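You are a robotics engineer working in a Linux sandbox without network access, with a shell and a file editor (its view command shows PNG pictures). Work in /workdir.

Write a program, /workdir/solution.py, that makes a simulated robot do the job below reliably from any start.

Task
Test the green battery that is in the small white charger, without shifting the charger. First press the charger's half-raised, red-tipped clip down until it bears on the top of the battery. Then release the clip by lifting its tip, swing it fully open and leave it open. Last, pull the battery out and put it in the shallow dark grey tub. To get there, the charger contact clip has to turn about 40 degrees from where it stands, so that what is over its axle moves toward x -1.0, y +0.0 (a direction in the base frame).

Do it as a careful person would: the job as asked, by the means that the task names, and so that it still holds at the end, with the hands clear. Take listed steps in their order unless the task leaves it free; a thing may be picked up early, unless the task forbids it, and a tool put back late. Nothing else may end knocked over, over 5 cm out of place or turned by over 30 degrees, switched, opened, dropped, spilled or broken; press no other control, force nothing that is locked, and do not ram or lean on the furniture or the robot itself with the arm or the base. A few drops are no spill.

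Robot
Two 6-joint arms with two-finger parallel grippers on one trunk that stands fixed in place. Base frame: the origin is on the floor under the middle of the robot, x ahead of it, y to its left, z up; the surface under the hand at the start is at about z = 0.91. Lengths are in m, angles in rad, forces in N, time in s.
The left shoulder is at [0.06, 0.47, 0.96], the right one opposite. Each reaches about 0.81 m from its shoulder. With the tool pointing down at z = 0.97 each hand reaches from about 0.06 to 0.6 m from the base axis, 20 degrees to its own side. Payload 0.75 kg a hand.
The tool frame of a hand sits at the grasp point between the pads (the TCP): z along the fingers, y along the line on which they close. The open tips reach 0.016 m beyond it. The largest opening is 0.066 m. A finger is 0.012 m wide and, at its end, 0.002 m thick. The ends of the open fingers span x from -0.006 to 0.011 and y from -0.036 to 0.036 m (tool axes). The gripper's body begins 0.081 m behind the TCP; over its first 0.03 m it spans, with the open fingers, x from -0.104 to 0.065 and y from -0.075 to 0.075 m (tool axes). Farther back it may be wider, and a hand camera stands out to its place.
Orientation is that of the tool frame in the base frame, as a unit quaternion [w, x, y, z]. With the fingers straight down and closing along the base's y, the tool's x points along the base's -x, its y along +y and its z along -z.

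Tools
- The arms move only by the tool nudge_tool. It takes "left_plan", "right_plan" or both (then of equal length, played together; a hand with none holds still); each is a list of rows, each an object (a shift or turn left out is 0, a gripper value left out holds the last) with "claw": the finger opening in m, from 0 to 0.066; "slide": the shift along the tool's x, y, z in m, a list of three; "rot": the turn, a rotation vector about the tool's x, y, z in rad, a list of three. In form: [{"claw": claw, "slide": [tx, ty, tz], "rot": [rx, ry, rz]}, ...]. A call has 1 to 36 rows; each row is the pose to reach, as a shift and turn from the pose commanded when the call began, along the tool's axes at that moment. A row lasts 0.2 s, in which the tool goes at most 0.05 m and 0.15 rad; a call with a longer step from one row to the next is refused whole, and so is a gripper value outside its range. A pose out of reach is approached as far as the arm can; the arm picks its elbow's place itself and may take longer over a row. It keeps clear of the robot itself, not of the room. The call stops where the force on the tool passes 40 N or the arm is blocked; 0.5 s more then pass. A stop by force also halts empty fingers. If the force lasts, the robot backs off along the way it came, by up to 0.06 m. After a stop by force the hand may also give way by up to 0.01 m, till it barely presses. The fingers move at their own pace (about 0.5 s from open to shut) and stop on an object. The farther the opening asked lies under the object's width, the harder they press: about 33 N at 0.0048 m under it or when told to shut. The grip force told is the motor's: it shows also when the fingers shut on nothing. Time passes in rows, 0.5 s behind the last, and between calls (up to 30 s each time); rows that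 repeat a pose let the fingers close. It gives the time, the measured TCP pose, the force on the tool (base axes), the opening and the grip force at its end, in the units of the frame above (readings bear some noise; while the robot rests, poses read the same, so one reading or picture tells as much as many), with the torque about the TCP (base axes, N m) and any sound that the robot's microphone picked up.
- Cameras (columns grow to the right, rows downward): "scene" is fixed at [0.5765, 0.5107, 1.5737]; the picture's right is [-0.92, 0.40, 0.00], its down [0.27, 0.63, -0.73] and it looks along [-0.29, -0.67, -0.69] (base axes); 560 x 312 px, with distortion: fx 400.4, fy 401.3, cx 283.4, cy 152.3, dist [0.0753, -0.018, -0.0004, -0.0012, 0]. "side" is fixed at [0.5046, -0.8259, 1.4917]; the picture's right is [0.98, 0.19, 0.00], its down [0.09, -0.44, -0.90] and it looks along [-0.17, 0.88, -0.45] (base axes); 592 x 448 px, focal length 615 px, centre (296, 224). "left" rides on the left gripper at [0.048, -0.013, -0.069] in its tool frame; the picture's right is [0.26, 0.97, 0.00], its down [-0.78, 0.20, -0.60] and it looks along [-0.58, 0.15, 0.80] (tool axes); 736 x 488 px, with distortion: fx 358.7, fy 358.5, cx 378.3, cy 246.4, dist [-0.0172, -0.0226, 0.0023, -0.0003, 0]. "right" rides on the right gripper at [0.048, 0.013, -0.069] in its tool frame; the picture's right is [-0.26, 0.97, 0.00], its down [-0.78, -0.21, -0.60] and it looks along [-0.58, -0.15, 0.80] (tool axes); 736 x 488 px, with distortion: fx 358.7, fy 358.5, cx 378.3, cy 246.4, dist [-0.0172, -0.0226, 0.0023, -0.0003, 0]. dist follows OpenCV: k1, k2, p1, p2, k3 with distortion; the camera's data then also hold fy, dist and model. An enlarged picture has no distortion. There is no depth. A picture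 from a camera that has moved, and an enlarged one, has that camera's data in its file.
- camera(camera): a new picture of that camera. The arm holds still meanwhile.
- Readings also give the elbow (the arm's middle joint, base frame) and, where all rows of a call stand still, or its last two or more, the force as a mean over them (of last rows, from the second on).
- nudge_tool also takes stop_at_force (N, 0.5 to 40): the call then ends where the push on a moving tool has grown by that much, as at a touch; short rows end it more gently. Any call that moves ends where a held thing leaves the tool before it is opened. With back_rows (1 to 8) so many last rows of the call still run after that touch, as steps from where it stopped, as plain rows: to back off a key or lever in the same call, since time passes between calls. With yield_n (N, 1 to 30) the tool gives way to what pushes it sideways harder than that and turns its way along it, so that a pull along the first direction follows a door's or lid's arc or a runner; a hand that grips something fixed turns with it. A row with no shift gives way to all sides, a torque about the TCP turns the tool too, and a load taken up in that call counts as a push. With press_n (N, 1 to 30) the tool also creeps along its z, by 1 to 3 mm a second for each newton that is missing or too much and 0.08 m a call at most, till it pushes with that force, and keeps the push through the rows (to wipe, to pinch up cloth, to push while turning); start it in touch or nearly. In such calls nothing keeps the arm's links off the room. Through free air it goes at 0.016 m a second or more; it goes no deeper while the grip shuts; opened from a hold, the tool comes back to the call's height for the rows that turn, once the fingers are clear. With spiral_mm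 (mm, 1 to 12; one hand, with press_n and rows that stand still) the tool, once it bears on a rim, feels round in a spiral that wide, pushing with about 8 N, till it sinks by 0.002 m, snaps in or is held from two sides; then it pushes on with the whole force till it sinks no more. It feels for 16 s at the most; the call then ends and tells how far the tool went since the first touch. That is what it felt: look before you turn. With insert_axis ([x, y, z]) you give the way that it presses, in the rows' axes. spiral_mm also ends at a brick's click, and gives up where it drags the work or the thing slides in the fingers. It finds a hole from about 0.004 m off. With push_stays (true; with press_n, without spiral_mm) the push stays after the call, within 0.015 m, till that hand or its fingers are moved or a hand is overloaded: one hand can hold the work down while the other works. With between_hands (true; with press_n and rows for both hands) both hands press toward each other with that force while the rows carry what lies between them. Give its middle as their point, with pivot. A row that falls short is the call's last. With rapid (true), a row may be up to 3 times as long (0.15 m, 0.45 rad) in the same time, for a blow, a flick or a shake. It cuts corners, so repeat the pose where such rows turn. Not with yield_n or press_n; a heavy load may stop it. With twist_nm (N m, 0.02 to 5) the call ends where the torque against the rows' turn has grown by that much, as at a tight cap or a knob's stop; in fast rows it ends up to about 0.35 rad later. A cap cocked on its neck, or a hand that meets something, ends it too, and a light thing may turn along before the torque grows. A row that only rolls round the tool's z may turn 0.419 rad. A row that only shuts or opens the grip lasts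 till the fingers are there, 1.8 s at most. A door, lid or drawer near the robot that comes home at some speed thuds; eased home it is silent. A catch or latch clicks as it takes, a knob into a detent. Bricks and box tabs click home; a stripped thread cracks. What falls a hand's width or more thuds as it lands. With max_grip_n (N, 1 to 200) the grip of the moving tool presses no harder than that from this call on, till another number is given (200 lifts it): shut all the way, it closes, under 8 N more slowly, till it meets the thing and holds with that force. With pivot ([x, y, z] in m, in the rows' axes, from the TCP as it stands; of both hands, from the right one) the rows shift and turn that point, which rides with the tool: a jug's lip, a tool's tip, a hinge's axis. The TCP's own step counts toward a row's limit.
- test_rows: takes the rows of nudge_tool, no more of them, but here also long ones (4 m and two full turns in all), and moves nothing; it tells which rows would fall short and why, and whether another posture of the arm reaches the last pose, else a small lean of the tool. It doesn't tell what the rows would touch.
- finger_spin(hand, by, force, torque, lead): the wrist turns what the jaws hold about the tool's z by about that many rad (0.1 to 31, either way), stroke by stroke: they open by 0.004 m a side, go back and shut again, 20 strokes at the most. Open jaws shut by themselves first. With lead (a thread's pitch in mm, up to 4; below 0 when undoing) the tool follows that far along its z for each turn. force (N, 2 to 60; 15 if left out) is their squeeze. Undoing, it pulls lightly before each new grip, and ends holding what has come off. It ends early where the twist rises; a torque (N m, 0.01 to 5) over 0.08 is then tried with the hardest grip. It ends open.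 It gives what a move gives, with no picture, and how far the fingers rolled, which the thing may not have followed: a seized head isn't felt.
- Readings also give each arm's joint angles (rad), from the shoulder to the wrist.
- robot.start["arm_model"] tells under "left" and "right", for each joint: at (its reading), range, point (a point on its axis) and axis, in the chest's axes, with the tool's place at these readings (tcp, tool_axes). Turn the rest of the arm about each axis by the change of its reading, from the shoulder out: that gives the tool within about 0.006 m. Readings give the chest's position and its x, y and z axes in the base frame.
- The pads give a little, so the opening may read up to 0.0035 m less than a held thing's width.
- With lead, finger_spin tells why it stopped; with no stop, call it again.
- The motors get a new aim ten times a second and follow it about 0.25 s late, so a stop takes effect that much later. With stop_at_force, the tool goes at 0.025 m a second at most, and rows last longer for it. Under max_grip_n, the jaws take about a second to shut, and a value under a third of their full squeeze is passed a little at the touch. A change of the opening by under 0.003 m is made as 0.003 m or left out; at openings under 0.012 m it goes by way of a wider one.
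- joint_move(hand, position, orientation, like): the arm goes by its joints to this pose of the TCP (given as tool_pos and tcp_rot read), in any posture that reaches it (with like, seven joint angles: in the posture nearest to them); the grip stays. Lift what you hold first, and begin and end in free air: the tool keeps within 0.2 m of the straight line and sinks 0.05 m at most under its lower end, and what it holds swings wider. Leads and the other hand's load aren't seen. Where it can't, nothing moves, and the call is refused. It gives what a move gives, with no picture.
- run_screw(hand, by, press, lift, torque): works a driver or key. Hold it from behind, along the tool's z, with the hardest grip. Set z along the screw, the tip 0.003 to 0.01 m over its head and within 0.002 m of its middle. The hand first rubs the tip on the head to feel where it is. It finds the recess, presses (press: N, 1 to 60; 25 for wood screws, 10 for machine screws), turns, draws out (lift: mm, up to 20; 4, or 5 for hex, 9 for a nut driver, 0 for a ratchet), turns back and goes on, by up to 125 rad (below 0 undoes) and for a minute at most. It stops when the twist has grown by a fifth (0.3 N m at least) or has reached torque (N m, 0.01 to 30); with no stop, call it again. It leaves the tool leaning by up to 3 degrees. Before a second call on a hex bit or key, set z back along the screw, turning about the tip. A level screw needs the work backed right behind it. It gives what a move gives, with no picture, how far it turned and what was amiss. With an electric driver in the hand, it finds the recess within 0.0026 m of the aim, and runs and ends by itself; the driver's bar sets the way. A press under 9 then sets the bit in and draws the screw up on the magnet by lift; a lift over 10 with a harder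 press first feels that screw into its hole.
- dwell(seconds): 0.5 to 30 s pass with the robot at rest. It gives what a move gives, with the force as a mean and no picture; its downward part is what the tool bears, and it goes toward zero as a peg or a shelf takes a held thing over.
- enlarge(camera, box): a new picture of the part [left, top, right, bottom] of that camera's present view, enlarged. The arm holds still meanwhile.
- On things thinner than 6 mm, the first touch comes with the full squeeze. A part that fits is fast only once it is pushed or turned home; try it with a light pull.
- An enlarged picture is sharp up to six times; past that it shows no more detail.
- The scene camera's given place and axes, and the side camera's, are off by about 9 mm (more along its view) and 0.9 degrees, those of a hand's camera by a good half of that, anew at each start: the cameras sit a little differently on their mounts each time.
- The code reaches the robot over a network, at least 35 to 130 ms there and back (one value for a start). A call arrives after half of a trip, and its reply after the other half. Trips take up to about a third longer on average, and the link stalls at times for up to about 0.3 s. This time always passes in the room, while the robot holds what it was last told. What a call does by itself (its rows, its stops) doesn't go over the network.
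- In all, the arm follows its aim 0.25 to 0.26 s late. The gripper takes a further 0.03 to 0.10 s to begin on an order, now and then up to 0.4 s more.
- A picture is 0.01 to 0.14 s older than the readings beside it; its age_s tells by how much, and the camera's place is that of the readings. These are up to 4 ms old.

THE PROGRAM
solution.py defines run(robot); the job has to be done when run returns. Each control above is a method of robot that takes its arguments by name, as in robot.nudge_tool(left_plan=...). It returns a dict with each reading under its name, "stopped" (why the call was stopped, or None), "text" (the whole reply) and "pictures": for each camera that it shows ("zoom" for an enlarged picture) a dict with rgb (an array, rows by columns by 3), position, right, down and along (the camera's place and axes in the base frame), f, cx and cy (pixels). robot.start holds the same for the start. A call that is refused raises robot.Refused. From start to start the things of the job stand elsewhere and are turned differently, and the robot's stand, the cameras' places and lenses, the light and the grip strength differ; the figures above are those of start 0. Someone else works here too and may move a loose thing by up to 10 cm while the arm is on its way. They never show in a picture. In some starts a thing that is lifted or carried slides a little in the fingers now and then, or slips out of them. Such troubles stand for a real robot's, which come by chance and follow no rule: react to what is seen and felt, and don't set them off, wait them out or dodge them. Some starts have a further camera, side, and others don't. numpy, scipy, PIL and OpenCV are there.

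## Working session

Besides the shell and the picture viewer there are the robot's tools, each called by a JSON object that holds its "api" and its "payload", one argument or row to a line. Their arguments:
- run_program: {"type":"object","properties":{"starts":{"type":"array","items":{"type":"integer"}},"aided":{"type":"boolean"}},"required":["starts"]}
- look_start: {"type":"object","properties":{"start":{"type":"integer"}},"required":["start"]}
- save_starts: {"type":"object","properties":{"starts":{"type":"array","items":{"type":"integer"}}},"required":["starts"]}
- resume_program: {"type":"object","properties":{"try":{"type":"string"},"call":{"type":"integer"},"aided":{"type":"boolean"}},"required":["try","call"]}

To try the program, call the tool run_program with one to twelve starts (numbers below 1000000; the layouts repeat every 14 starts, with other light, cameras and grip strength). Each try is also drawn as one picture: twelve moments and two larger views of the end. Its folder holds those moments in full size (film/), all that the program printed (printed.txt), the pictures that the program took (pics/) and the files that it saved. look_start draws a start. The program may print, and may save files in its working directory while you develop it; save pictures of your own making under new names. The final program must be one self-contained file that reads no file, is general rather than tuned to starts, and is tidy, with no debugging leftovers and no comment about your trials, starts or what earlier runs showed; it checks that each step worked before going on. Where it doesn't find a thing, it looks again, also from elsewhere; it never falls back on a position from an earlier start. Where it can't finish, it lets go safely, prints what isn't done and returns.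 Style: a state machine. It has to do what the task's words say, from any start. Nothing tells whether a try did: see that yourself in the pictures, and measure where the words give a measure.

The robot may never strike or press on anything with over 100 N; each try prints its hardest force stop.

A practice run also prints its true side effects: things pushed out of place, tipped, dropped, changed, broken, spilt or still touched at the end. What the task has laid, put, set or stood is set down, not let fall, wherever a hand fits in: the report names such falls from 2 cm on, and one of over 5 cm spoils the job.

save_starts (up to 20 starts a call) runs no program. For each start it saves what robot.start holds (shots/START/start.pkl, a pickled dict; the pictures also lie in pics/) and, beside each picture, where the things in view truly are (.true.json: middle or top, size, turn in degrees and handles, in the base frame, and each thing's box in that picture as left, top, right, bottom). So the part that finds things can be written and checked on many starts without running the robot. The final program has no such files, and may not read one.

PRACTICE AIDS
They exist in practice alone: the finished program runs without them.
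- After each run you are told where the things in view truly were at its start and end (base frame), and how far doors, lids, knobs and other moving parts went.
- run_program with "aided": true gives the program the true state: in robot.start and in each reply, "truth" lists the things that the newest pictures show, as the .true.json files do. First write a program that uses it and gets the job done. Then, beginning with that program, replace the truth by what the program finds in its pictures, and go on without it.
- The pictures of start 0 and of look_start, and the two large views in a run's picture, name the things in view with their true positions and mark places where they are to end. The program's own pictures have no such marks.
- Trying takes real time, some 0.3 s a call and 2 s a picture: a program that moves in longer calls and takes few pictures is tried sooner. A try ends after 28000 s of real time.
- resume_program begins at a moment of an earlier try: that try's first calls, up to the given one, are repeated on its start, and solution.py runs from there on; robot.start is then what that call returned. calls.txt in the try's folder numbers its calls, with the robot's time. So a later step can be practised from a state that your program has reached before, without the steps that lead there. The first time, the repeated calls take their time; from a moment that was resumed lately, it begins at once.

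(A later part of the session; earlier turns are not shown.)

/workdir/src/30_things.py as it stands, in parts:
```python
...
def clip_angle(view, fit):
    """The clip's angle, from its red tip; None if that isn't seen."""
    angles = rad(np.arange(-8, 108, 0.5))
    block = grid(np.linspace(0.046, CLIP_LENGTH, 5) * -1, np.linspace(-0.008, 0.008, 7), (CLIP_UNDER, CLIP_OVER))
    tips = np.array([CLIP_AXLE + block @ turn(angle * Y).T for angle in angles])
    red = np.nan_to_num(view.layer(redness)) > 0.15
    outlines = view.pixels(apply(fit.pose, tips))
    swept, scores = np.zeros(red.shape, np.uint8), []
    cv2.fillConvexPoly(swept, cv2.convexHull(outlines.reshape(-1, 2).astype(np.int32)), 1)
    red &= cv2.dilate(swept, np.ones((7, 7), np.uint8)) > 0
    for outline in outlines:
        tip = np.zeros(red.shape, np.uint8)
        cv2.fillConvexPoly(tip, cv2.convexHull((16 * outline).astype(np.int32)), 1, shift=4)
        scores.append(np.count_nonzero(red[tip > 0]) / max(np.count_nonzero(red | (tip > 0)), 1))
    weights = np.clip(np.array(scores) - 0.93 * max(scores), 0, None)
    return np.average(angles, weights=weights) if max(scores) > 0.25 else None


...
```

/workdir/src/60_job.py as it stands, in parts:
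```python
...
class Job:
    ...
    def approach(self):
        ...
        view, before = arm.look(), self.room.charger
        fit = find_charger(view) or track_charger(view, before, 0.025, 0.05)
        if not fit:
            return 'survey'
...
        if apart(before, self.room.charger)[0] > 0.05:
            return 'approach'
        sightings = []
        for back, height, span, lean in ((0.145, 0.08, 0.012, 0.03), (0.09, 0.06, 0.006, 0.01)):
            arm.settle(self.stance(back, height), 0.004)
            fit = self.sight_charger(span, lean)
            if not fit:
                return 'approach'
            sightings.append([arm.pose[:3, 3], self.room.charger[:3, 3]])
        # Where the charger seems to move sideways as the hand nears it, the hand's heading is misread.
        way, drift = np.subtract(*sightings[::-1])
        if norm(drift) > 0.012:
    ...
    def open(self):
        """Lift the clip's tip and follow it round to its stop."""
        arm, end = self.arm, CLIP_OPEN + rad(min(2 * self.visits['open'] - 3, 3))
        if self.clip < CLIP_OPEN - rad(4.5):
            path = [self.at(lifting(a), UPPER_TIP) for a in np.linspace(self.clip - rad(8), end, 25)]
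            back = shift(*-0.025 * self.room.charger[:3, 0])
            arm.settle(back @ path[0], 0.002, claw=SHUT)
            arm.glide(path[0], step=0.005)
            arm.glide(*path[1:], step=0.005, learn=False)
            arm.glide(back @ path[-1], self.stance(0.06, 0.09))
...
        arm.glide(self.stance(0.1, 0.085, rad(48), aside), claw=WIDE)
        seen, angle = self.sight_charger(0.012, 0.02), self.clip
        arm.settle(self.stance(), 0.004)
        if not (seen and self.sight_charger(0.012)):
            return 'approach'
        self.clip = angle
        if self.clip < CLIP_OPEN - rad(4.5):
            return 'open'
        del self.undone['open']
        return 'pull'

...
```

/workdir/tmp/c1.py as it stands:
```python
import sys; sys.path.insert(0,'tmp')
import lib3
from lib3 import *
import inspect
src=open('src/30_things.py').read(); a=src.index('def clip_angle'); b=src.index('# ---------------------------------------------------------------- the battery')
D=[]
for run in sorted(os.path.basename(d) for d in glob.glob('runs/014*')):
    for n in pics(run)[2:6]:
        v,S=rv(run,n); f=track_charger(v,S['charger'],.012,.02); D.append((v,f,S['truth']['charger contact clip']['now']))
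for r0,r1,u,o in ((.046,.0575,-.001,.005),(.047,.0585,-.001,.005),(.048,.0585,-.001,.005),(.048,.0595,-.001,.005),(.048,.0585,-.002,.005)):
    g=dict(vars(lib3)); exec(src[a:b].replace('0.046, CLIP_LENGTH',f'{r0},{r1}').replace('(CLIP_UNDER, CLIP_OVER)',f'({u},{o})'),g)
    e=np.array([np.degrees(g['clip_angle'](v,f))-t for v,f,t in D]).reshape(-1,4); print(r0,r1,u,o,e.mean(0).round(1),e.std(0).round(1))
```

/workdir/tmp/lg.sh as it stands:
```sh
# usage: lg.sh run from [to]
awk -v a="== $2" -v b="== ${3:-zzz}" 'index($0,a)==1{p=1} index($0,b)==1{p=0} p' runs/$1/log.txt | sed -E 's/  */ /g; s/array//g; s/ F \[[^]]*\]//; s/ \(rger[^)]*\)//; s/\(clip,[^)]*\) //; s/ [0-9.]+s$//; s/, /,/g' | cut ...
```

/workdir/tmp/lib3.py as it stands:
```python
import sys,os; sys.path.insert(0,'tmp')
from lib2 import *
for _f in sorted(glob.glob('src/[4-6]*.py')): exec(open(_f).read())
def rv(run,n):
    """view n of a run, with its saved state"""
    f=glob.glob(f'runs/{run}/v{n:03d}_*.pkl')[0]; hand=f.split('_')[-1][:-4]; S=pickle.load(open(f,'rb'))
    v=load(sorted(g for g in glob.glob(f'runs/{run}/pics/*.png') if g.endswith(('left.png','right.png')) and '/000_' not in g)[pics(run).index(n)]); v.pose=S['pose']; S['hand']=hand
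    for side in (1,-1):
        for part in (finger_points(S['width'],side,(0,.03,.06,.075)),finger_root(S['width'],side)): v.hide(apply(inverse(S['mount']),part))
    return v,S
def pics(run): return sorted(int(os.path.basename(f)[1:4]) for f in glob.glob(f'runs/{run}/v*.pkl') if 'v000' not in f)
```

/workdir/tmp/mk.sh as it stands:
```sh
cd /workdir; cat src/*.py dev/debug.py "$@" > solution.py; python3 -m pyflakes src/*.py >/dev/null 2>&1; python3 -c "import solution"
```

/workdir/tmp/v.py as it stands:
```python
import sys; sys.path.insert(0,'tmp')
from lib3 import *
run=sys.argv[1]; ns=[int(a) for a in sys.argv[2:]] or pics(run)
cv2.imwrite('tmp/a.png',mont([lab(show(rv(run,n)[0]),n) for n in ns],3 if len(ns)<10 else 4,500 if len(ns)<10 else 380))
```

```bash
cd /workdir; sed -i "s/D.append((v,f,S\['truth'\]\['charger contact clip'\]\['now'\]))/f or print('fail',run,n); f=f or track_charger(v,S['charger'],.025,.03); D.append((v,f,S['truth']['charger contact clip']['now']))/" tmp/c1.py; python3 tmp/c1.py; grep -h "track_charger None\|find_charger None" runs/014*/log.txt | sort | uniq -c;  sh tmp/lg.sh 014_start2 approach press
```

```text
fail 014_start2 12
fail 014_start2 14
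0.046 0.0575 -0.001 0.005 [ 1.8  0.5 -1.1 -4.9] [0.8 1.3 1.4 2.5]
0.047 0.0585 -0.001 0.005 [ 0.2  0.3 -0.  -2.4] [0.2 0.7 0.5 1.5]
0.048 0.0585 -0.001 0.005 [-0.6  0.2 -0.  -2.1] [0.1 0.5 0.5 1.2]
0.048 0.0595 -0.001 0.005 [-1.3  0.1  0.  -0.5] [0.3 0.2 0.7 1. ]
0.048 0.0585 -0.002 0.005 [ 0.   0.7  0.5 -1.5] [0.1 0.5 0.5 1.2]
      9     find_charger None 0.0s
      5     find_charger None 0.1s
      1     track_charger None 0.0s
== approach right 14.3
 r t 17.3 9 to [ 0.28 -0.35 1.16] err [-0.5 0.6 1. ] w 0.066 
 l t 20.9 13 to [0.456 0.122 1.056] err [-1. -1.2 -3.6] w 0.066 
 pic 12 left (tery,[0.538,0.11,0.955],0,90.0) (tub*,[0.408,-0.194,0.914],None,18.0)
 find_charger (1.0,0.87)
 located [0.5401 0.1035 0.9265] yaw -0.7 rise -3.8 lean [-2.8 3.7 0. ]
 l t 23.3 7 to [0.395 0.105 1.01 ] err [-0.5 0.5 -1. ] w 0.066 
 pic 14 left (tery,[0.538,0.11,0.955],0,90.0) (tub*,[0.408,-0.194,0.914],None,18.0)
 track_charger None
 track_charger (1.0,0.69)
 located [0.5364 0.086 0.9265] yaw -3.0 rise -10.6 lean [-1.3 3.3 0. ]
 clip_angle 48.4
 is_seated True
 l t 25.4 4 to [0.446 0.091 0.997] err [-1.1 -1.2 -0.5] w 0.066 
 pic 16 left (tery,[0.538,0.11,0.955],0,90.0) (tub*,[0.408,-0.194,0.914],None,18.0)
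 track_charger (1.0,0.75)
 located [0.5349 0.0886 0.9265] yaw -3.0 rise -9.0 lean [-1.4 3.4 0. ]
 clip_angle 47.2
 is_seated True
 located [0.5348 0.0919 0.9265] yaw -0.9 rise -9.0 lean [-1.5 3.4 2.1]
```

```bash
cd /workdir; sed -i 's/np.linspace(0.046, CLIP_LENGTH, 5) \* -1/np.linspace(-0.047, -0.0587, 5)/' src/30_things.py; sed -i 's/(0.145, 0.08, 0.012, 0.03)/(0.145, 0.08, 0.02, 0.03)/; s/self.sight_charger(0.012, 0.02)/self.sight_charger(0.016, 0.02)/; s/self.sight_charger(0.012))/self.sight_charger(0.016))/; s/CLIP_OPEN - rad(4.5)/CLIP_OPEN - rad(3.5)/' src/60_job.py; sh tmp/mk.sh
```

```text
(no output)
```

{"api": "run_program", "payload": {
  "starts": [4,8,9,10,11,12,13,15,19,21],
  "aided": true
}}

```text
start 4: the program ran to its end; ended at 144 s after 93 calls; force stops 0; side effects: none; picture: runs/015_start4/film.png
truly, at the start (base frame, m): charger contact clip middle [0.533, 0.06, 1.008], turned to 45.0 degrees (shut -4.0, open 100.0); rechargeable battery middle [0.538, 0.06, 0.955], turned 90.0 degrees; battery tub top [0.513, -0.193, 0.914], turned -113.0 degrees; battery tub middle [0.513, -0.193, 0.92], turned -113.0 degrees; battery charger middle [0.525, 0.06, 0.949], turned -90.0 degrees; empty can middle [0.42, 0.45, 0.967], turned 56.0 degrees
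truly, at the end (base frame, m): charger contact clip middle [0.565, 0.059, 1.018], turned to 100.0 degrees (shut -4.0, open 100.0); rechargeable battery middle [0.514, -0.191, 0.921], turned 157.0 degrees; battery tub top [0.513, -0.193, 0.914], turned -113.0 degrees; empty can middle [0.42, 0.45, 0.967], turned 56.0 degrees; empty can middle [0.42, 0.54, 0.967], turned -101.0 degrees; teal hand towel middle [0.479, -0.469, 0.913], its own corners [[0.634, -0.617, 0.913], [0.636, -0.335, 0.914], [0.333, -0.327, 0.913], [0.33, -0.609, 0.915]], 100% lying open; empty can middle [0.42, 0.63, 0.967], turned -143.0 degrees; battery tub middle [0.513, -0.193, 0.92], turned -113.0 degrees
truly, parts that move: charger contact clip turns from -4 (shut) to 100 (open) degrees: 45 at the start, -0 to 100 on the way, 100 at the end; dehumidifier power button slides from 0 (shut) to 3 (open) mm: -0 at the start, -0 to -0 on the way, -0 at the end; battery charger socket switch turns from -9 (shut) to 9 (open) degrees: 9 at the start, 9 to 9 on the way, 9 at the end
survey approach press open pull carry relay rel z=0.922 pick carry rel z=0.921 check withdraw

start 8: the program ran to its end; ended at 101 s after 63 calls; force stops 0; side effects: none; picture: runs/015_start8/film.png
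truly, at the start (base frame, m): charger contact clip middle [0.533, 0.11, 1.008], turned to 45.0 degrees (shut -4.0, open 100.0); rechargeable battery middle [0.538, 0.11, 0.955], turned 90.0 degrees; battery tub top [0.462, -0.019, 0.914], turned -20.0 degrees; battery tub middle [0.462, -0.019, 0.92], turned -20.0 degrees; battery charger middle [0.525, 0.11, 0.949], turned -90.0 degrees; empty can middle [0.42, 0.5, 0.967], turned 56.0 degrees; empty can middle [0.42, 0.59, 0.967], turned -101.0 degrees
truly, at the end (base frame, m): charger contact clip middle [0.564, 0.11, 1.018], turned to 100.0 degrees (shut -4.0, open 100.0); rechargeable battery middle [0.462, -0.016, 0.921], turned -110.0 degrees; battery tub top [0.462, -0.019, 0.914], turned -20.0 degrees; empty can middle [0.42, 0.5, 0.967], turned 56.0 degrees; teal hand towel middle [0.479, -0.419, 0.913], its own corners [[0.634, -0.567, 0.913], [0.636, -0.285, 0.914], [0.333, -0.277, 0.913], [0.33, -0.559, 0.915]], 100% lying open; empty can middle [0.42, 0.59, 0.967], turned -101.0 degrees; empty can middle [0.42, 0.68, 0.967], turned -143.0 degrees; battery charger middle [0.525, 0.11, 0.949], turned -90.0 degrees; dehumidifier power button middle [0.71, 0.36, 1.292], slid to -0.0 (shut 0.0, open 0.003)
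truly, parts that move: charger contact clip turns from -4 (shut) to 100 (open) degrees: 45 at the start, 0.1 to 100 on the way, 100 at the end; dehumidifier power button slides from 0 (shut) to 3 (open) mm: -0 at the start, -0 to -0 on the way, -0 at the end; battery charger socket switch turns from -9 (shut) to 9 (open) degrees: 9 at the start, 9 to 9 on the way, 9 at the end
survey approach press open pull carry carry rel z=0.923 check withdraw

start 9: the program ran to its end; ended at 178 s after 111 calls; force stops 0; side effects: none; picture: runs/015_start9/film.png
truly, at the start (base frame, m): charger contact clip middle [0.533, 0.11, 1.008], turned to 45.0 degrees (shut -4.0, open 100.0); rechargeable battery middle [0.538, 0.11, 0.955], turned 90.0 degrees; battery tub top [0.512, -0.154, 0.914], turned -105.0 degrees; battery tub middle [0.512, -0.154, 0.92], turned -105.0 degrees; battery charger middle [0.525, 0.11, 0.949], turned -90.0 degrees; empty can middle [0.42, 0.5, 0.967], turned 56.0 degrees; empty can middle [0.42, 0.59, 0.967], turned -101.0 degrees; teal hand towel middle [0.479, -0.419, 0.913], its own corners [[0.634, -0.567, 0.913], [0.636, -0.285, 0.914], [0.333, -0.277, 0.913], [0.33, -0.559, 0.915]], 100% lying open
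truly, at the end (base frame, m): charger contact clip middle [0.565, 0.11, 1.018], turned to 100.0 degrees (shut -4.0, open 100.0); rechargeable battery middle [0.423, -0.159, 0.917], turned 103.0 degrees; battery tub top [0.512, -0.154, 0.914], turned -105.0 degrees; empty can middle [0.42, 0.5, 0.967], turned 56.0 degrees; teal hand towel middle [0.479, -0.419, 0.913], its own corners [[0.634, -0.567, 0.913], [0.636, -0.285, 0.914], [0.333, -0.277, 0.913], [0.33, -0.559, 0.915]], 100% lying open; empty can middle [0.42, 0.59, 0.967], turned -101.0 degrees; battery tub middle [0.512, -0.154, 0.92], turned -105.0 degrees; empty can middle [0.42, 0.68, 0.967], turned -143.0 degrees; battery charger middle [0.525, 0.11, 0.949], turned -90.0 degrees
truly, parts that move: charger contact clip turns from -4 (shut) to 100 (open) degrees: 45 at the start, 0 to 100 on the way, 100 at the end; battery charger socket switch turns from -9 (shut) to 9 (open) degrees: 9 at the start, 9 to 9 on the way, 9 at the end; hand vacuum power button slides from 0 (shut) to 2 (open) mm: -0 at the start, -0 to -0 on the way, -0 at the end
Stopped: the step "carry" keeps failing. Not done: putting the battery in the tub.
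survey approach press open pull carry relay rel z=0.921 pick carry carry carry carry carry withdraw rel z=0.918

start 10: the program ran to its end; ended at 85 s after 50 calls; force stops 0; side effects: none; picture: runs/015_start10/film.png
truly, at the start (base frame, m): charger contact clip middle [0.533, 0.16, 1.008], turned to 45.0 degrees (shut -4.0, open 100.0); rechargeable battery middle [0.538, 0.16, 0.955], turned 90.0 degrees; battery tub top [0.356, 0.077, 0.914], turned 129.0 degrees; battery tub middle [0.356, 0.077, 0.92], turned 129.0 degrees; teal hand towel middle [0.479, -0.369, 0.913], its own corners [[0.634, -0.517, 0.913], [0.636, -0.235, 0.914], [0.333, -0.227, 0.913], [0.33, -0.509, 0.915]], 100% lying open; empty can middle [0.42, 0.55, 0.967], turned 56.0 degrees; battery charger middle [0.525, 0.16, 0.949], turned -90.0 degrees; white hand towel middle [0.479, -0.699, 0.913], its own corners [[0.634, -0.847, 0.913], [0.636, -0.565, 0.913], [0.333, -0.557, 0.913], [0.33, -0.839, 0.915]], 100% lying open; empty can middle [0.42, 0.64, 0.967], turned -101.0 degrees
truly, at the end (base frame, m): charger contact clip middle [0.564, 0.16, 1.018], turned to 99.2 degrees (shut -4.0, open 100.0); rechargeable battery middle [0.353, 0.075, 0.921], turned -153.0 degrees; battery tub top [0.359, 0.078, 0.914], turned 129.0 degrees; empty can middle [0.42, 0.55, 0.967], turned 56.0 degrees; teal hand towel middle [0.479, -0.369, 0.913], its own corners [[0.634, -0.517, 0.913], [0.636, -0.235, 0.914], [0.333, -0.227, 0.913], [0.33, -0.509, 0.915]], 100% lying open; empty can middle [0.42, 0.64, 0.967], turned -101.0 degrees; white hand towel middle [0.479, -0.699, 0.913], its own corners [[0.634, -0.847, 0.913], [0.636, -0.565, 0.913], [0.333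, -0.557, 0.913], [0.33, -0.839, 0.915]], 100% lying open; battery tub middle [0.359, 0.078, 0.92], turned 129.0 degrees; battery charger middle [0.525, 0.16, 0.949], turned -90.0 degrees
truly, parts that move: charger contact clip turns from -4 (shut) to 100 (open) degrees: 45 at the start, 0.2 to 99.2 on the way, 99.2 at the end; dehumidifier power button slides from 0 (shut) to 3 (open) mm: -0 at the start, -0 to -0 on the way, -0 at the end; battery charger socket switch turns from -9 (shut) to 9 (open) degrees: 9 at the start, 9 to 9 on the way, 9 at the end
survey approach press open pull carry rel z=0.924 check withdraw

start 11: the program ran to its end; ended at 104 s after 56 calls; force stops 0; side effects: none; picture: runs/015_start11/film.png
truly, at the start (base frame, m): charger contact clip middle [0.533, 0.11, 1.008], turned to 45.0 degrees (shut -4.0, open 100.0); rechargeable battery middle [0.538, 0.11, 0.955], turned 90.0 degrees; battery tub top [0.543, -0.03, 0.914], turned -25.0 degrees; teal hand towel middle [0.479, -0.419, 0.913], its own corners [[0.634, -0.567, 0.913], [0.636, -0.285, 0.914], [0.333, -0.277, 0.913], [0.33, -0.559, 0.915]], 100% lying open; battery charger middle [0.525, 0.11, 0.949], turned -90.0 degrees; empty can middle [0.42, 0.5, 0.967], turned 56.0 degrees; white hand towel middle [0.479, -0.749, 0.913], its own corners [[0.634, -0.897, 0.913], [0.636, -0.615, 0.913], [0.333, -0.607, 0.913], [0.33, -0.889, 0.915]], 100% lying open; battery tub middle [0.543, -0.03, 0.92], turned -25.0 degrees; empty can middle [0.42, 0.59, 0.967], turned -101.0 degrees
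truly, at the end (base frame, m): charger contact clip middle [0.564, 0.11, 1.018], turned to 99.6 degrees (shut -4.0, open 100.0); rechargeable battery middle [0.54, -0.037, 0.921], turned -127.0 degrees; battery tub top [0.544, -0.03, 0.914], turned -25.0 degrees; empty can middle [0.42, 0.5, 0.967], turned 56.0 degrees; teal hand towel middle [0.479, -0.419, 0.913], its own corners [[0.634, -0.567, 0.913], [0.636, -0.285, 0.914], [0.333, -0.277, 0.913], [0.33, -0.559, 0.915]], 100% lying open; empty can middle [0.42, 0.59, 0.967], turned -101.0 degrees; empty can middle [0.42, 0.68, 0.967], turned -143.0 degrees; white hand towel middle [0.479, -0.749, 0.913], its own corners [[0.634, -0.897, 0.913], [0.636, -0.615, 0.913], [0.333, -0.607, 0.913], [0.33, -0.889, 0.915]], 100% lying open; battery charger middle [0.525, 0.11, 0.949], turned -90.0 degrees
truly, parts that move: charger contact clip turns from -4 (shut) to 100 (open) degrees: 45 at the start, -0 to 99.6 on the way, 99.6 at the end; dehumidifier power button slides from 0 (shut) to 3 (open) mm: -0 at the start, -0 to -0 on the way, -0 at the end; battery charger socket switch turns from -9 (shut) to 9 (open) degrees: 9 at the start, 9 to 9 on the way, 9 at the end
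survey approach press open pull carry rel z=0.925 check withdraw

start 12: the program ran to its end; ended at 92 s after 55 calls; force stops 0; side effects: none; picture: runs/015_start12/film.png
truly, at the start (base frame, m): charger contact clip middle [0.533, 0.06, 1.008], turned to 45.0 degrees (shut -4.0, open 100.0); rechargeable battery middle [0.538, 0.06, 0.955], turned 90.0 degrees; battery tub top [0.407, -0.036, 0.914], turned 94.0 degrees; battery tub middle [0.407, -0.036, 0.92], turned 94.0 degrees; battery charger middle [0.525, 0.06, 0.949], turned -90.0 degrees; empty can middle [0.42, 0.45, 0.967], turned 56.0 degrees
truly, at the end (base frame, m): charger contact clip middle [0.564, 0.061, 1.018], turned to 99.1 degrees (shut -4.0, open 100.0); rechargeable battery middle [0.408, -0.037, 0.921], turned -176.0 degrees; battery tub top [0.406, -0.036, 0.914], turned 94.0 degrees; empty can middle [0.42, 0.45, 0.967], turned 56.0 degrees; empty can middle [0.42, 0.54, 0.967], turned -101.0 degrees; teal hand towel middle [0.479, -0.469, 0.913], its own corners [[0.634, -0.617, 0.913], [0.636, -0.335, 0.914], [0.333, -0.327, 0.913], [0.33, -0.609, 0.915]], 100% lying open; empty can middle [0.42, 0.63, 0.967], turned -143.0 degrees; battery tub middle [0.406, -0.036, 0.92], turned 94.0 degrees
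truly, parts that move: charger contact clip turns from -4 (shut) to 100 (open) degrees: 45 at the start, -0 to 99.1 on the way, 99.1 at the end; battery charger socket switch turns from -9 (shut) to 9 (open) degrees: 9 at the start, 9 to 9 on the way, 9 at the end
survey approach press open pull carry rel z=0.923 check withdraw

start 13: the program ran to its end; ended at 93 s after 54 calls; force stops 0; side effects: none; picture: runs/015_start13/film.png
truly, at the start (base frame, m): charger contact clip middle [0.583, 0.16, 1.008], turned to 45.0 degrees (shut -4.0, open 100.0); rechargeable battery middle [0.588, 0.16, 0.955], turned 90.0 degrees; battery tub top [0.506, 0.048, 0.914], turned -20.0 degrees; teal hand towel middle [0.529, -0.369, 0.913], its own corners [[0.684, -0.517, 0.913], [0.686, -0.235, 0.914], [0.383, -0.227, 0.913], [0.38, -0.509, 0.915]], 100% lying open; battery tub middle [0.506, 0.048, 0.92], turned -20.0 degrees; battery charger middle [0.575, 0.16, 0.949], turned -90.0 degrees; white hand towel middle [0.529, -0.699, 0.913], its own corners [[0.684, -0.847, 0.913], [0.686, -0.565, 0.913], [0.383, -0.557, 0.913], [0.38, -0.839, 0.915]], 100% lying open; empty can middle [0.47, 0.55, 0.967], turned 56.0 degrees
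truly, at the end (base frame, m): charger contact clip middle [0.614, 0.16, 1.018], turned to 99.9 degrees (shut -4.0, open 100.0); rechargeable battery middle [0.502, 0.045, 0.921], turned -110.0 degrees; battery tub top [0.507, 0.048, 0.914], turned -20.0 degrees; empty can middle [0.47, 0.55, 0.967], turned 56.0 degrees; teal hand towel middle [0.529, -0.369, 0.913], its own corners [[0.684, -0.517, 0.913], [0.686, -0.235, 0.914], [0.383, -0.227, 0.913], [0.38, -0.509, 0.915]], 100% lying open; empty can middle [0.47, 0.64, 0.967], turned -101.0 degrees; white hand towel middle [0.529, -0.699, 0.913], its own corners [[0.684, -0.847, 0.913], [0.686, -0.565, 0.913], [0.383, -0.557, 0.913], [0.38, -0.839, 0.915]], 100% lying open; battery charger middle [0.575, 0.16, 0.949], turned -90.0 degrees
truly, parts that move: charger contact clip turns from -4 (shut) to 100 (open) degrees: 45 at the start, 0.3 to 99.9 on the way, 99.9 at the end; dehumidifier power button slides from 0 (shut) to 3 (open) mm: -0 at the start, -0 to -0 on the way, -0 at the end; battery charger socket switch turns from -9 (shut) to 9 (open) degrees: 9 at the start, 9 to 9 on the way, 9 at the end
survey approach press open pull carry rel z=0.925 check withdraw

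start 15: the program ran to its end; ended at 91 s after 54 calls; force stops 0; side effects: none; picture: runs/015_start15/film.png
truly, at the start (base frame, m): charger contact clip middle [0.583, 0.16, 1.008], turned to 45.0 degrees (shut -4.0, open 100.0); rechargeable battery middle [0.588, 0.16, 0.955], turned 90.0 degrees; battery tub top [0.4, 0.014, 0.914], turned 71.0 degrees; battery tub middle [0.4, 0.014, 0.92], turned 71.0 degrees; battery charger middle [0.575, 0.16, 0.949], turned -90.0 degrees; empty can middle [0.47, 0.55, 0.967], turned 56.0 degrees
truly, at the end (base frame, m): charger contact clip middle [0.615, 0.16, 1.018], turned to 99.9 degrees (shut -4.0, open 100.0); rechargeable battery middle [0.398, 0.015, 0.921], turned 161.0 degrees; battery tub top [0.396, 0.015, 0.914], turned 72.0 degrees; empty can middle [0.47, 0.55, 0.967], turned 56.0 degrees; teal hand towel middle [0.529, -0.369, 0.913], its own corners [[0.684, -0.517, 0.913], [0.686, -0.235, 0.914], [0.383, -0.227, 0.913], [0.38, -0.509, 0.915]], 100% lying open; empty can middle [0.47, 0.64, 0.967], turned -101.0 degrees; battery charger middle [0.575, 0.159, 0.949], turned -90.0 degrees; battery tub middle [0.396, 0.015, 0.92], turned 72.0 degrees
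truly, parts that move: charger contact clip turns from -4 (shut) to 100 (open) degrees: 45 at the start, 0.2 to 99.9 on the way, 99.9 at the end; battery charger socket switch turns from -9 (shut) to 9 (open) degrees: 9 at the start, 9 to 9 on the way, 9 at the end
survey approach press open pull carry rel z=0.921 check withdraw

start 19: the program ran to its end; ended at 92 s after 53 calls; force stops 0; side effects: none; picture: runs/015_start19/film.png
truly, at the start (base frame, m): charger contact clip middle [0.533, 0.11, 1.008], turned to 45.0 degrees (shut -4.0, open 100.0); rechargeable battery middle [0.538, 0.11, 0.955], turned 90.0 degrees; battery tub top [0.402, -0.09, 0.914], turned 5.0 degrees; battery tub middle [0.402, -0.09, 0.92], turned 5.0 degrees; battery charger middle [0.525, 0.11, 0.949], turned -90.0 degrees; empty can middle [0.42, 0.5, 0.967], turned 56.0 degrees; empty can middle [0.42, 0.59, 0.967], turned -101.0 degrees
truly, at the end (base frame, m): charger contact clip middle [0.564, 0.11, 1.018], turned to 98.9 degrees (shut -4.0, open 100.0); rechargeable battery middle [0.402, -0.097, 0.921], turned -83.0 degrees; battery tub top [0.402, -0.089, 0.914], turned 5.0 degrees; empty can middle [0.42, 0.5, 0.967], turned 56.0 degrees; teal hand towel middle [0.479, -0.419, 0.913], its own corners [[0.634, -0.567, 0.913], [0.636, -0.285, 0.914], [0.333, -0.277, 0.913], [0.33, -0.559, 0.915]], 100% lying open; empty can middle [0.42, 0.59, 0.967], turned -101.0 degrees; battery tub middle [0.402, -0.089, 0.92], turned 5.0 degrees; empty can middle [0.42, 0.68, 0.967], turned -143.0 degrees; battery charger middle [0.525, 0.11, 0.949], turned -90.0 degrees
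truly, parts that move: charger contact clip turns from -4 (shut) to 100 (open) degrees: 45 at the start, 0.2 to 98.9 on the way, 98.9 at the end; battery charger socket switch turns from -9 (shut) to 9 (open) degrees: 9 at the start, 9 to 9 on the way, 9 at the end
survey approach press open pull carry rel z=0.926 check withdraw

start 21: the program ran to its end; ended at 89 s after 55 calls; force stops 0; side effects: none; picture: runs/015_start21/film.png
truly, at the start (base frame, m): charger contact clip middle [0.533, -0.09, 1.008], turned to 45.0 degrees (shut -4.0, open 100.0); rechargeable battery middle [0.538, -0.09, 0.955], turned 90.0 degrees; battery tub top [0.365, -0.224, 0.914], turned 118.0 degrees; battery tub middle [0.365, -0.224, 0.92], turned 118.0 degrees; empty can middle [0.42, 0.3, 0.967], turned 56.0 degrees; battery charger middle [0.525, -0.09, 0.949], turned -90.0 degrees; empty can middle [0.42, 0.39, 0.967], turned -101.0 degrees
truly, at the end (base frame, m): charger contact clip middle [0.564, -0.089, 1.018], turned to 99.4 degrees (shut -4.0, open 100.0); rechargeable battery middle [0.365, -0.226, 0.921], turned 26.0 degrees; battery tub top [0.361, -0.226, 0.914], turned 118.0 degrees; empty can middle [0.42, 0.39, 0.967], turned -101.0 degrees; empty can middle [0.42, 0.3, 0.967], turned 56.0 degrees; empty can middle [0.42, 0.48, 0.967], turned -143.0 degrees; battery tub middle [0.361, -0.226, 0.92], turned 118.0 degrees; teal hand towel middle [0.479, -0.619, 0.913], its own corners [[0.634, -0.767, 0.913], [0.636, -0.485, 0.914], [0.333, -0.477, 0.913], [0.33, -0.759, 0.915]], 100% lying open; battery charger middle [0.525, -0.089, 0.949], turned -90.0 degrees
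truly, parts that move: charger contact clip turns from -4 (shut) to 100 (open) degrees: 45 at the start, 0.2 to 99.4 on the way, 99.4 at the end; dehumidifier power button slides from 0 (shut) to 3 (open) mm: -0 at the start, -0 to -0 on the way, -0 at the end; battery charger socket switch turns from -9 (shut) to 9 (open) degrees: 9 at the start, 9 to 9 on the way, 9 at the end
survey approach press open pull carry rel z=0.924 check withdraw
```

```bash
cd /workdir; ls; wc -l src/*.py; cat tmp/lg.sh; ls runs 2>/dev/null | tail -30
```

```text
dev
log.txt
old
pics
runs
shots
solution.py
src
start0
tmp
  145 src/10_geometry.py
  175 src/20_view.py
  318 src/30_things.py
  200 src/40_arm.py
  132 src/50_plan.py
  401 src/60_job.py
 1371 total
# usage: lg.sh run from [to]
awk -v a="== $2" -v b="== ${3:-zzz}" 'index($0,a)==1{p=1} index($0,b)==1{p=0} p' runs/$1/log.txt | sed -E 's/  */ /g; s/array//g; s/ F \[[^]]*\]//; s/ \(rger[^)]*\)//; s/\(clip,[^)]*\) //; s/ [0-9.]+s$//; s/, /,/g' | cut -c1-170
005_start7
005_start8
005_start9
006_start0
006_start4
007_start0
008_start0
009_start0
010_start0
010_start4
010_start7
011_start0
013_start0
013_start1
014_start0
014_start2
014_start3
014_start5
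014_start6
014_start7
015_start10
015_start11
015_start12
015_start13
015_start15
015_start19
015_start21
015_start4
015_start8
015_start9
```

```bash
cd /workdir; cat src/60_job.py
```

```text
# ---------------------------------------------------------------- the job

PITCH = rad(35)
MOST_VISITS = 6


def placed(view, fit, height):
    """A fitted thing's pose, slid along the line of sight to its known height."""
    eye, pose = view.pose[:3, 3], view.pose @ fit.pose
    return level(eye + (pose[:3, 3] - eye) * (height - eye[2]) / (pose[2, 3] - eye[2]), yaw_of(pose))


def pressing(angle):
    """Where the fingers' lower edge is while they bear on the clip's tip from above."""
    return on_clip(angle, CLIP_LENGTH, CLIP_OVER) + turn(min(angle, PITCH - rad(16)) * Y) @ (0.009 * X)


def lifting(angle):
    """Where the fingers' upper edge is while they bear on the clip's tip from below."""
    return on_clip(angle, CLIP_LENGTH, CLIP_UNDER) + turn(max(angle, PITCH + rad(19)) * Y) @ (0.012 * X)


class Job:
    """Each state is a method that returns the next state's name."""

    def __init__(self, robot):
        self.robot, self.room = robot, Room()
        self.arms = [Arm(robot, hand) for hand in HANDS]
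        self.arm, self.heading = self.arms[0], 0.0
        self.cameras = [name for name in robot.start['pictures'] if name not in HANDS]
        self.first_views = [View(robot.start['pictures'][name]) for name in self.cameras]
        self.clip = self.battery = None
        self.seated = True
        self.visits = collections.Counter()
        self.undone = {'press': 'pressing the clip down', 'open': 'opening the clip',
                       'pull': 'pulling the battery out', 'check': 'putting the battery in the tub'}

    # Moving about

    def park(self, arm):
        side = np.sign(arm.chain.shoulder[1])
        if side * arm.pose[1, 3] < 0.32 or arm.pose[2, 3] < 1.13:
            arm.travel(frame(pointing(-0.3 * side, np.pi / 2), (0.28, 0.35 * side, 1.16)), self.room)

    def other(self, arm):
        return self.arms[1 - self.arms.index(arm)]

    def use(self, arm):
        self.park(self.other(arm))
        self.arm = arm

    def at(self, point, tip):
        """The tool pose that brings a point of the fingers to a point in the charger's frame."""
        axes = pointing(self.heading, PITCH)
        return self.room.charger @ frame(axes, point - axes @ tip)

    def stance(self, back=0.09, height=0.06, pitch=PITCH, aside=0.0):
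        """A pose in front of the charger from which the camera sees it."""
        return self.room.charger @ frame(turn((self.heading + aside) * Z)) @ frame(pointing(0, pitch), (-back, 0, height))

    def home_in(self, plan, sight):
        """Near a planned pose, looking and planning anew at each halt. Give the last plan, or None."""
        seen = False
        for _ in range(6):
            move = plan()
            if move is None:
                return None
            way, swing = apart(self.arm.pose, move.hover)
            if seen and way < 0.012 and swing < rad(17):
                self.arm.settle(move.hover, 0.002)
                return move
            if seen and way < 0.11 and swing < rad(25):
                self.arm.settle(move.hover, 0.003)
                seen = sight()
            else:
                self.arm.travel(move.outlook, self.room)
                seen = sight()
                if not seen:
                    return None
        return None

    # Looking

    def fixed_views(self):
        return [View(self.robot.camera(camera=name)['pictures'][name]) for name in self.cameras]

    def overlook(self, place, height=0.19):
        """A picture of a place from above, if a hand gets there."""
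        arms = sorted(self.arms, key=lambda arm: norm(place - arm.chain.shoulder) - 0.2 * (arm is self.arm))
        for arm in arms if self.arm.grasp is None else [self.arm]:
            pose = plan_overlook(arm, self.room, place, height)
            if pose is not None:
                self.use(arm)
                arm.travel(pose, self.room)
                return [arm.look()]
        return []

    def tour(self, near):
        """Pictures from ever more places, beginning where the thing was last."""
        places = list(grid((0.43, 0.62), (0.1, -0.1, 0.3, -0.3), [COUNTER_Z]))
        if near is not None:
            yield self.overlook(np.r_[near[:2, 3], COUNTER_Z])
            places.sort(key=lambda place: norm(place - near[:3, 3]))
        yield self.fixed_views()
        for place in places:
            yield self.overlook(place)

    def seek(self, spot, near, name=None, first=()):
        """Look until a thing is spotted. If it is not, give None or, if it is named, give up."""
        for views in itertools.chain([first], self.tour(near)):
            pose = spot(views)
            if pose is not None:
                return pose
        if name:
            raise Trouble(f'{name} is not to be seen')
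        return None

    @staticmethod
    def spot_charger(views):
        found = [(view, fit) for view in views for fit in [find_charger(view)] if fit]
        return placed(*max(found, key=lambda pair: pair[1].agree), DECK_Z) if found else None

    @staticmethod
    def spot_tub(views):
        found = [(view, fit) for view in views for fit in find_tub(view) if fit.agree > 0.8]
        return placed(*max(found, key=lambda pair: pair[1].agree), COUNTER_Z) if found else None

    def spot_battery(self, views):
        found = [(view, fit) for view in views for fit in find_battery(view, self.room.ground)]
        if not found:
            return None
        view, fit = max(found, key=lambda pair: pair[1].agree)
        return self.room.rested(view.pose @ fit.pose)

    def sight_charger(self, span=0.006, lean=0.01):
        """Measure the charger and its clip with the hand's camera. Give the fit, or None."""
        view = self.arm.look()
        fit = track_charger(view, self.room.charger, span, lean) or track_charger(view, self.room.charger, 0.025, 0.03)
        if fit:
            self.room.charger = self.arm.locate(fit, DECK_Z)
            self.clip, self.seated = clip_angle(view, fit), shows_green(view, fit.pose @ SEATED, -0.006, 0.003)
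        return fit and self.clip is not None and fit

    def sight_tub(self, view=None):
        view = view or self.arm.look()
        fit = track_tub(view, self.room.tub) or max(find_tub(view), key=lambda f: f.agree, default=None)
        if fit:
            self.room.tub = self.arm.locate(fit, COUNTER_Z)
        return bool(fit)

    def sight_battery(self, view=None):
        view = view or self.arm.look()
        view.pose = self.arm.pose @ self.arm.mount
        fits = [f for f in find_battery(view, self.room.ground) if apart(view.pose @ f.pose, self.battery)[0] < 0.12]
        if fits:
            fit = max(fits, key=lambda f: f.agree)
            self.battery = self.room.rested(view.pose @ fit.pose)
            self.arm.rise += 0.7 * (self.battery - view.pose @ fit.pose)[2, 3]
        return bool(fits)

    # The states

    def survey(self):
        """Find the charger and the tub."""
        views = self.first_views + [arm.view(self.robot.start['pictures'][arm.hand]) for arm in self.arms]
        if self.room.charger is None:
            self.room.charger = self.seek(self.spot_charger, None, 'the charger', views)
            self.room.tub = self.seek(self.spot_tub, None, 'the tub', views)
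        else:
            self.room.charger = self.seek(self.spot_charger, self.room.charger, 'the charger')
        return 'approach'

    def approach(self):
        """Bring a hand before the charger and measure it from there."""
        arms = sorted(self.arms, key=lambda arm: norm(self.room.charger[:3, 3] - arm.chain.shoulder))
        for self.heading, arm in itertools.product(rad([0, -10, 10, -20, 20]), arms):
            if arm.reaches(self.at(lifting(CLIP_OPEN), UPPER_TIP), self.stance(0, 0.04), self.stance(0.14, 0.08)):
                break
        else:
            raise Trouble('the charger is out of reach')
        self.use(arm)
        arm.travel(self.stance(0.11, 0.13, rad(60)), self.room)
        if arm.width < WIDE - 0.005:
            arm.grip(WIDE)
        view, before = arm.look(), self.room.charger
        fit = find_charger(view) or track_charger(view, before, 0.025, 0.05)
        if not fit:
            return 'survey'
        self.room.charger = arm.locate(fit, DECK_Z)
        if apart(before, self.room.charger)[0] > 0.05:
            return 'approach'
        sightings = []
        for back, height, span, lean in ((0.145, 0.08, 0.02, 0.03), (0.09, 0.06, 0.006, 0.01)):
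            arm.settle(self.stance(back, height), 0.004)
            fit = self.sight_charger(span, lean)
            if not fit:
                return 'approach'
            sightings.append([arm.pose[:3, 3], self.room.charger[:3, 3]])
        # Where the charger seems to move sideways as the hand nears it, the hand's heading is misread.
        way, drift = np.subtract(*sightings[::-1])
        if norm(drift) > 0.012:
            return 'approach'
        arm.lean = turn(np.cross(way, drift)[2] / norm(way[:2]) ** 2 * Z) @ arm.lean
        self.room.charger = arm.locate(fit, DECK_Z)
        return next(iter(self.undone))

    def press(self):
        """Push the clip's tip down with the shut fingers."""
        arm, end = self.arm, rad(3 - 2 * self.visits['press'])
        path = [self.at(pressing(a), LOWER_TIP) for a in np.linspace(self.clip + rad(10), end, 13)]
        above = shift(0, 0, 0.02) @ path[0]
        arm.glide(above @ shift(0, 0, -0.01), claw=SHUT)
        arm.settle(path[0], 0.002, 0.008)
        arm.glide(*path[1:], step=0.005, learn=False)
        arm.glide(path[-1] @ shift(0, 0, -0.02), self.stance(), claw=None)
        arm.grip(WIDE)
        if not self.sight_charger():
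            return 'approach'
        if self.clip > rad(4):
            return 'press'
        del self.undone['press']
        return 'open'

    def open(self):
        """Lift the clip's tip and follow it round to its stop."""
        arm, end = self.arm, CLIP_OPEN + rad(min(2 * self.visits['open'] - 3, 3))
        if self.clip < CLIP_OPEN - rad(3.5):
            path = [self.at(lifting(a), UPPER_TIP) for a in np.linspace(self.clip - rad(8), end, 25)]
            back = shift(*-0.025 * self.room.charger[:3, 0])
            arm.settle(back @ path[0], 0.002, claw=SHUT)
            arm.glide(path[0], step=0.005)
            arm.glide(*path[1:], step=0.005, learn=False)
            arm.glide(back @ path[-1], self.stance(0.06, 0.09))
        aside = rad(35) * np.sign(arm.bearing(self.room.charger[:3, 3]) - yaw_of(self.room.charger)) - self.heading
        arm.glide(self.stance(0.1, 0.085, rad(48), aside), claw=WIDE)
        seen, angle = self.sight_charger(0.016, 0.02), self.clip
        arm.settle(self.stance(), 0.004)
        if not (seen and self.sight_charger(0.016)):
            return 'approach'
        self.clip = angle
        if self.clip < CLIP_OPEN - rad(3.5):
            return 'open'
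        del self.undone['open']
        return 'pull'

    def pull(self):
        """Take the battery by its top and draw it straight up."""
        if not self.seated:
            del self.undone['pull']
            return 'recover'
        arm, tool = self.arm, self.at(0.04 * Z, PINCH - 0.001 * Z)
        arm.settle(self.at(turn(self.heading * Z) @ (-0.03, 0, 0.043), PINCH), claw=0.03)
        arm.settle(tool, step=0.005)
        arm.grip(0.0)
        if not 0.7 < arm.width / (2 * BATTERY_RADIUS) < 1.15:
            arm.grip(0.03)
            arm.glide(self.stance(), claw=None)
            return 'approach'
        arm.grasp = held_as(inverse(arm.pose) @ self.room.charger @ SEATED)
        arm.glide(shift(0, 0, 0.015) @ tool, step=0.003, learn=False)
        if not shows_green(arm.snap(), inverse(arm.mount) @ arm.grasp, 0.012, 0.018):
            arm.lower(tool, 0.003)
            arm.grip(0.03)
            arm.glide(self.stance())
            return 'approach'
        arm.glide(shift(0, 0, 0.03) @ tool, step=0.005, learn=False)
        arm.glide(self.stance(0.06, 0.075), step=0.01)
        del self.undone['pull']
        return 'carry'

    def carry(self):
        """Lay the battery in the tub."""
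        room, most = self.room, MOST_FALL if self.visits['relay'] else EASY_FALL
        tub = self.spot_tub(self.fixed_views())
        if tub is not None and apart(tub, room.tub)[0] > 0.03:
            room.tub = tub

        def plan():
            return plan_lay(self.arm, room, self.arm.grasp, room.tub, most)

        move = self.home_in(plan, self.sight_tub)
        if move:
            self.lay(move, 0.009)
            return 'check'
        tub = self.seek(self.spot_tub, room.tub) if plan() else None
        if tub is None:
            return 'relay'
        room.tub = tub
        return 'carry'

    def lay(self, move, slack):
        self.arm.lower(move.tool, slack)
        self.arm.grip(RELEASE)
        self.battery = move.battery
        self.arm.glide(move.hover, step=0.006, learn=False)
        self.arm.grip(WIDE)

    def relay(self):
        """Lay the battery on a bare part of the counter from which the other hand gets it to the tub."""
        arm, other, room = self.arm, self.other(self.arm), self.room
        views, rated = self.first_views + self.fixed_views(), rate_grasps(other, room)
        spots = [spot for spot in grid(np.arange(0.38, 0.6, 0.03), np.arange(-0.21, 0.22, 0.03), [COUNTER_Z])
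                 if room.is_free(spot, 0.06) and any(is_bare(view, spot - 0.015 * X, room.charger) for view in views)]
        spots.sort(key=lambda spot: max(norm(spot - a.chain.shoulder) for a in self.arms))
        options = []
        for spot, yaw in itertools.product(spots[:10], rad([0, 30, -30, 60, -60, 90])):
            site = level(spot, yaw)
            lay = plan_lay(arm, room, arm.grasp, site, EASY_FALL)
            pick = lay and plan_pick(other, room, room.rested(lay.battery), rated)
            if lay:
                options.append((lay.cost + (pick.cost if pick else 2 * NO_WAY), site))
        if not options:
            raise Trouble('there is no bare place to put the battery down')
        site = min(options, key=lambda option: option[0])[1]
        move = self.home_in(lambda: plan_lay(arm, room, arm.grasp, site, MOST_FALL), lambda: bool(arm.look()))
        if not move:
            return 'relay'
        self.lay(move, 0.012)
        return 'pick'

    def pick(self):
        """Take the loose battery up, with the hand that gets it to the tub best."""
        room = self.room
        rated = {arm: rate_grasps(arm, room) for arm in self.arms}
        moves = {arm: plan_pick(arm, room, self.battery, rated[arm]) for arm in self.arms}
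        arm = min(self.arms, key=lambda a: moves[a].cost if moves[a] else np.inf)
        if not moves[arm]:
            raise Trouble('the battery lies where no hand can take it')
        self.use(arm)
        move = self.home_in(lambda: plan_pick(arm, room, self.battery, rated[arm]), self.sight_battery)
        if not move:
            return 'recover'
        arm.grip(move.opening)
        arm.lower(move.tool, 0.012 * (move.lift > 0))
        arm.grip(0.0)
        if 0.7 < arm.width / (2 * BATTERY_RADIUS) < 1.15:
            arm.grasp = held_as(inverse(move.tool) @ move.battery)
            arm.glide(move.hover, step=0.006, learn=False)
            return 'carry'
        arm.grip(move.opening)
        arm.glide(move.hover, step=0.006, learn=False)
        arm.glide(move.outlook, claw=WIDE)
        return 'recover'

    def recover(self):
        """Find out where the battery has gone."""
        arm = self.arm
        if arm.width < WIDE - 0.005:
            arm.glide(shift(0, 0, 0.02) @ arm.pose @ shift(0, 0, -0.04), learn=False)
            arm.grip(WIDE)
        if 'pull' in self.undone:
            return 'approach'
        self.battery = self.seek(self.spot_battery, self.battery, 'the battery')
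        return 'check' if apart(self.battery, self.room.tub)[0] < 0.07 else 'pick'

    def check(self):
        """See that the battery lies in the tub."""
        for height in (0.09, 0.14):
            for view in self.overlook(self.room.tub[:3, 3], height):
                if self.sight_tub(view) and self.sight_battery(view):
                    if not self.room.in_tub(self.battery):
                        return 'pick'
                    del self.undone['check']
                    return 'done'
        self.room.tub = self.seek(self.spot_tub, self.room.tub, 'the tub')
        return 'recover'

    def withdraw(self):
        """Put down what is held and take both hands away."""
        arm = self.arm
        if arm.grasp is not None:
            sites = (level(spot, yaw) for spot in grid((0.42, 0.5), np.arange(-0.2, 0.21, 0.05), [COUNTER_Z])
                     if self.room.is_free(spot, 0.06) for yaw in (0, np.pi / 2))
            move = next(filter(None, (plan_lay(arm, self.room, arm.grasp, site, MOST_FALL) for site in sites)), None)
            if move:
                arm.travel(move.hover, self.room)
                self.lay(move, 0.012)
        for arm in self.arms:
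            self.park(arm)


def run(robot):
    job, state = Job(robot), 'survey'
    while state != 'done':
        job.visits[state] += 1
        try:
            if job.visits[state] > MOST_VISITS:
                raise Trouble(f'the step "{state}" keeps failing')
            state = getattr(job, state)()
        except Dropped:
            print('The battery has slipped out of the fingers.')
            job.battery, state = job.arm.pose, 'recover'
        except (Trouble, robot.Refused) as trouble:
            print(f'Stopped: {trouble}. Not done: {", ".join(job.undone.values())}.')
            break
    try:
        job.withdraw()
    except (Trouble, Dropped, robot.Refused) as trouble:
        print(f'The hands could not be taken away: {trouble!r}.')
```

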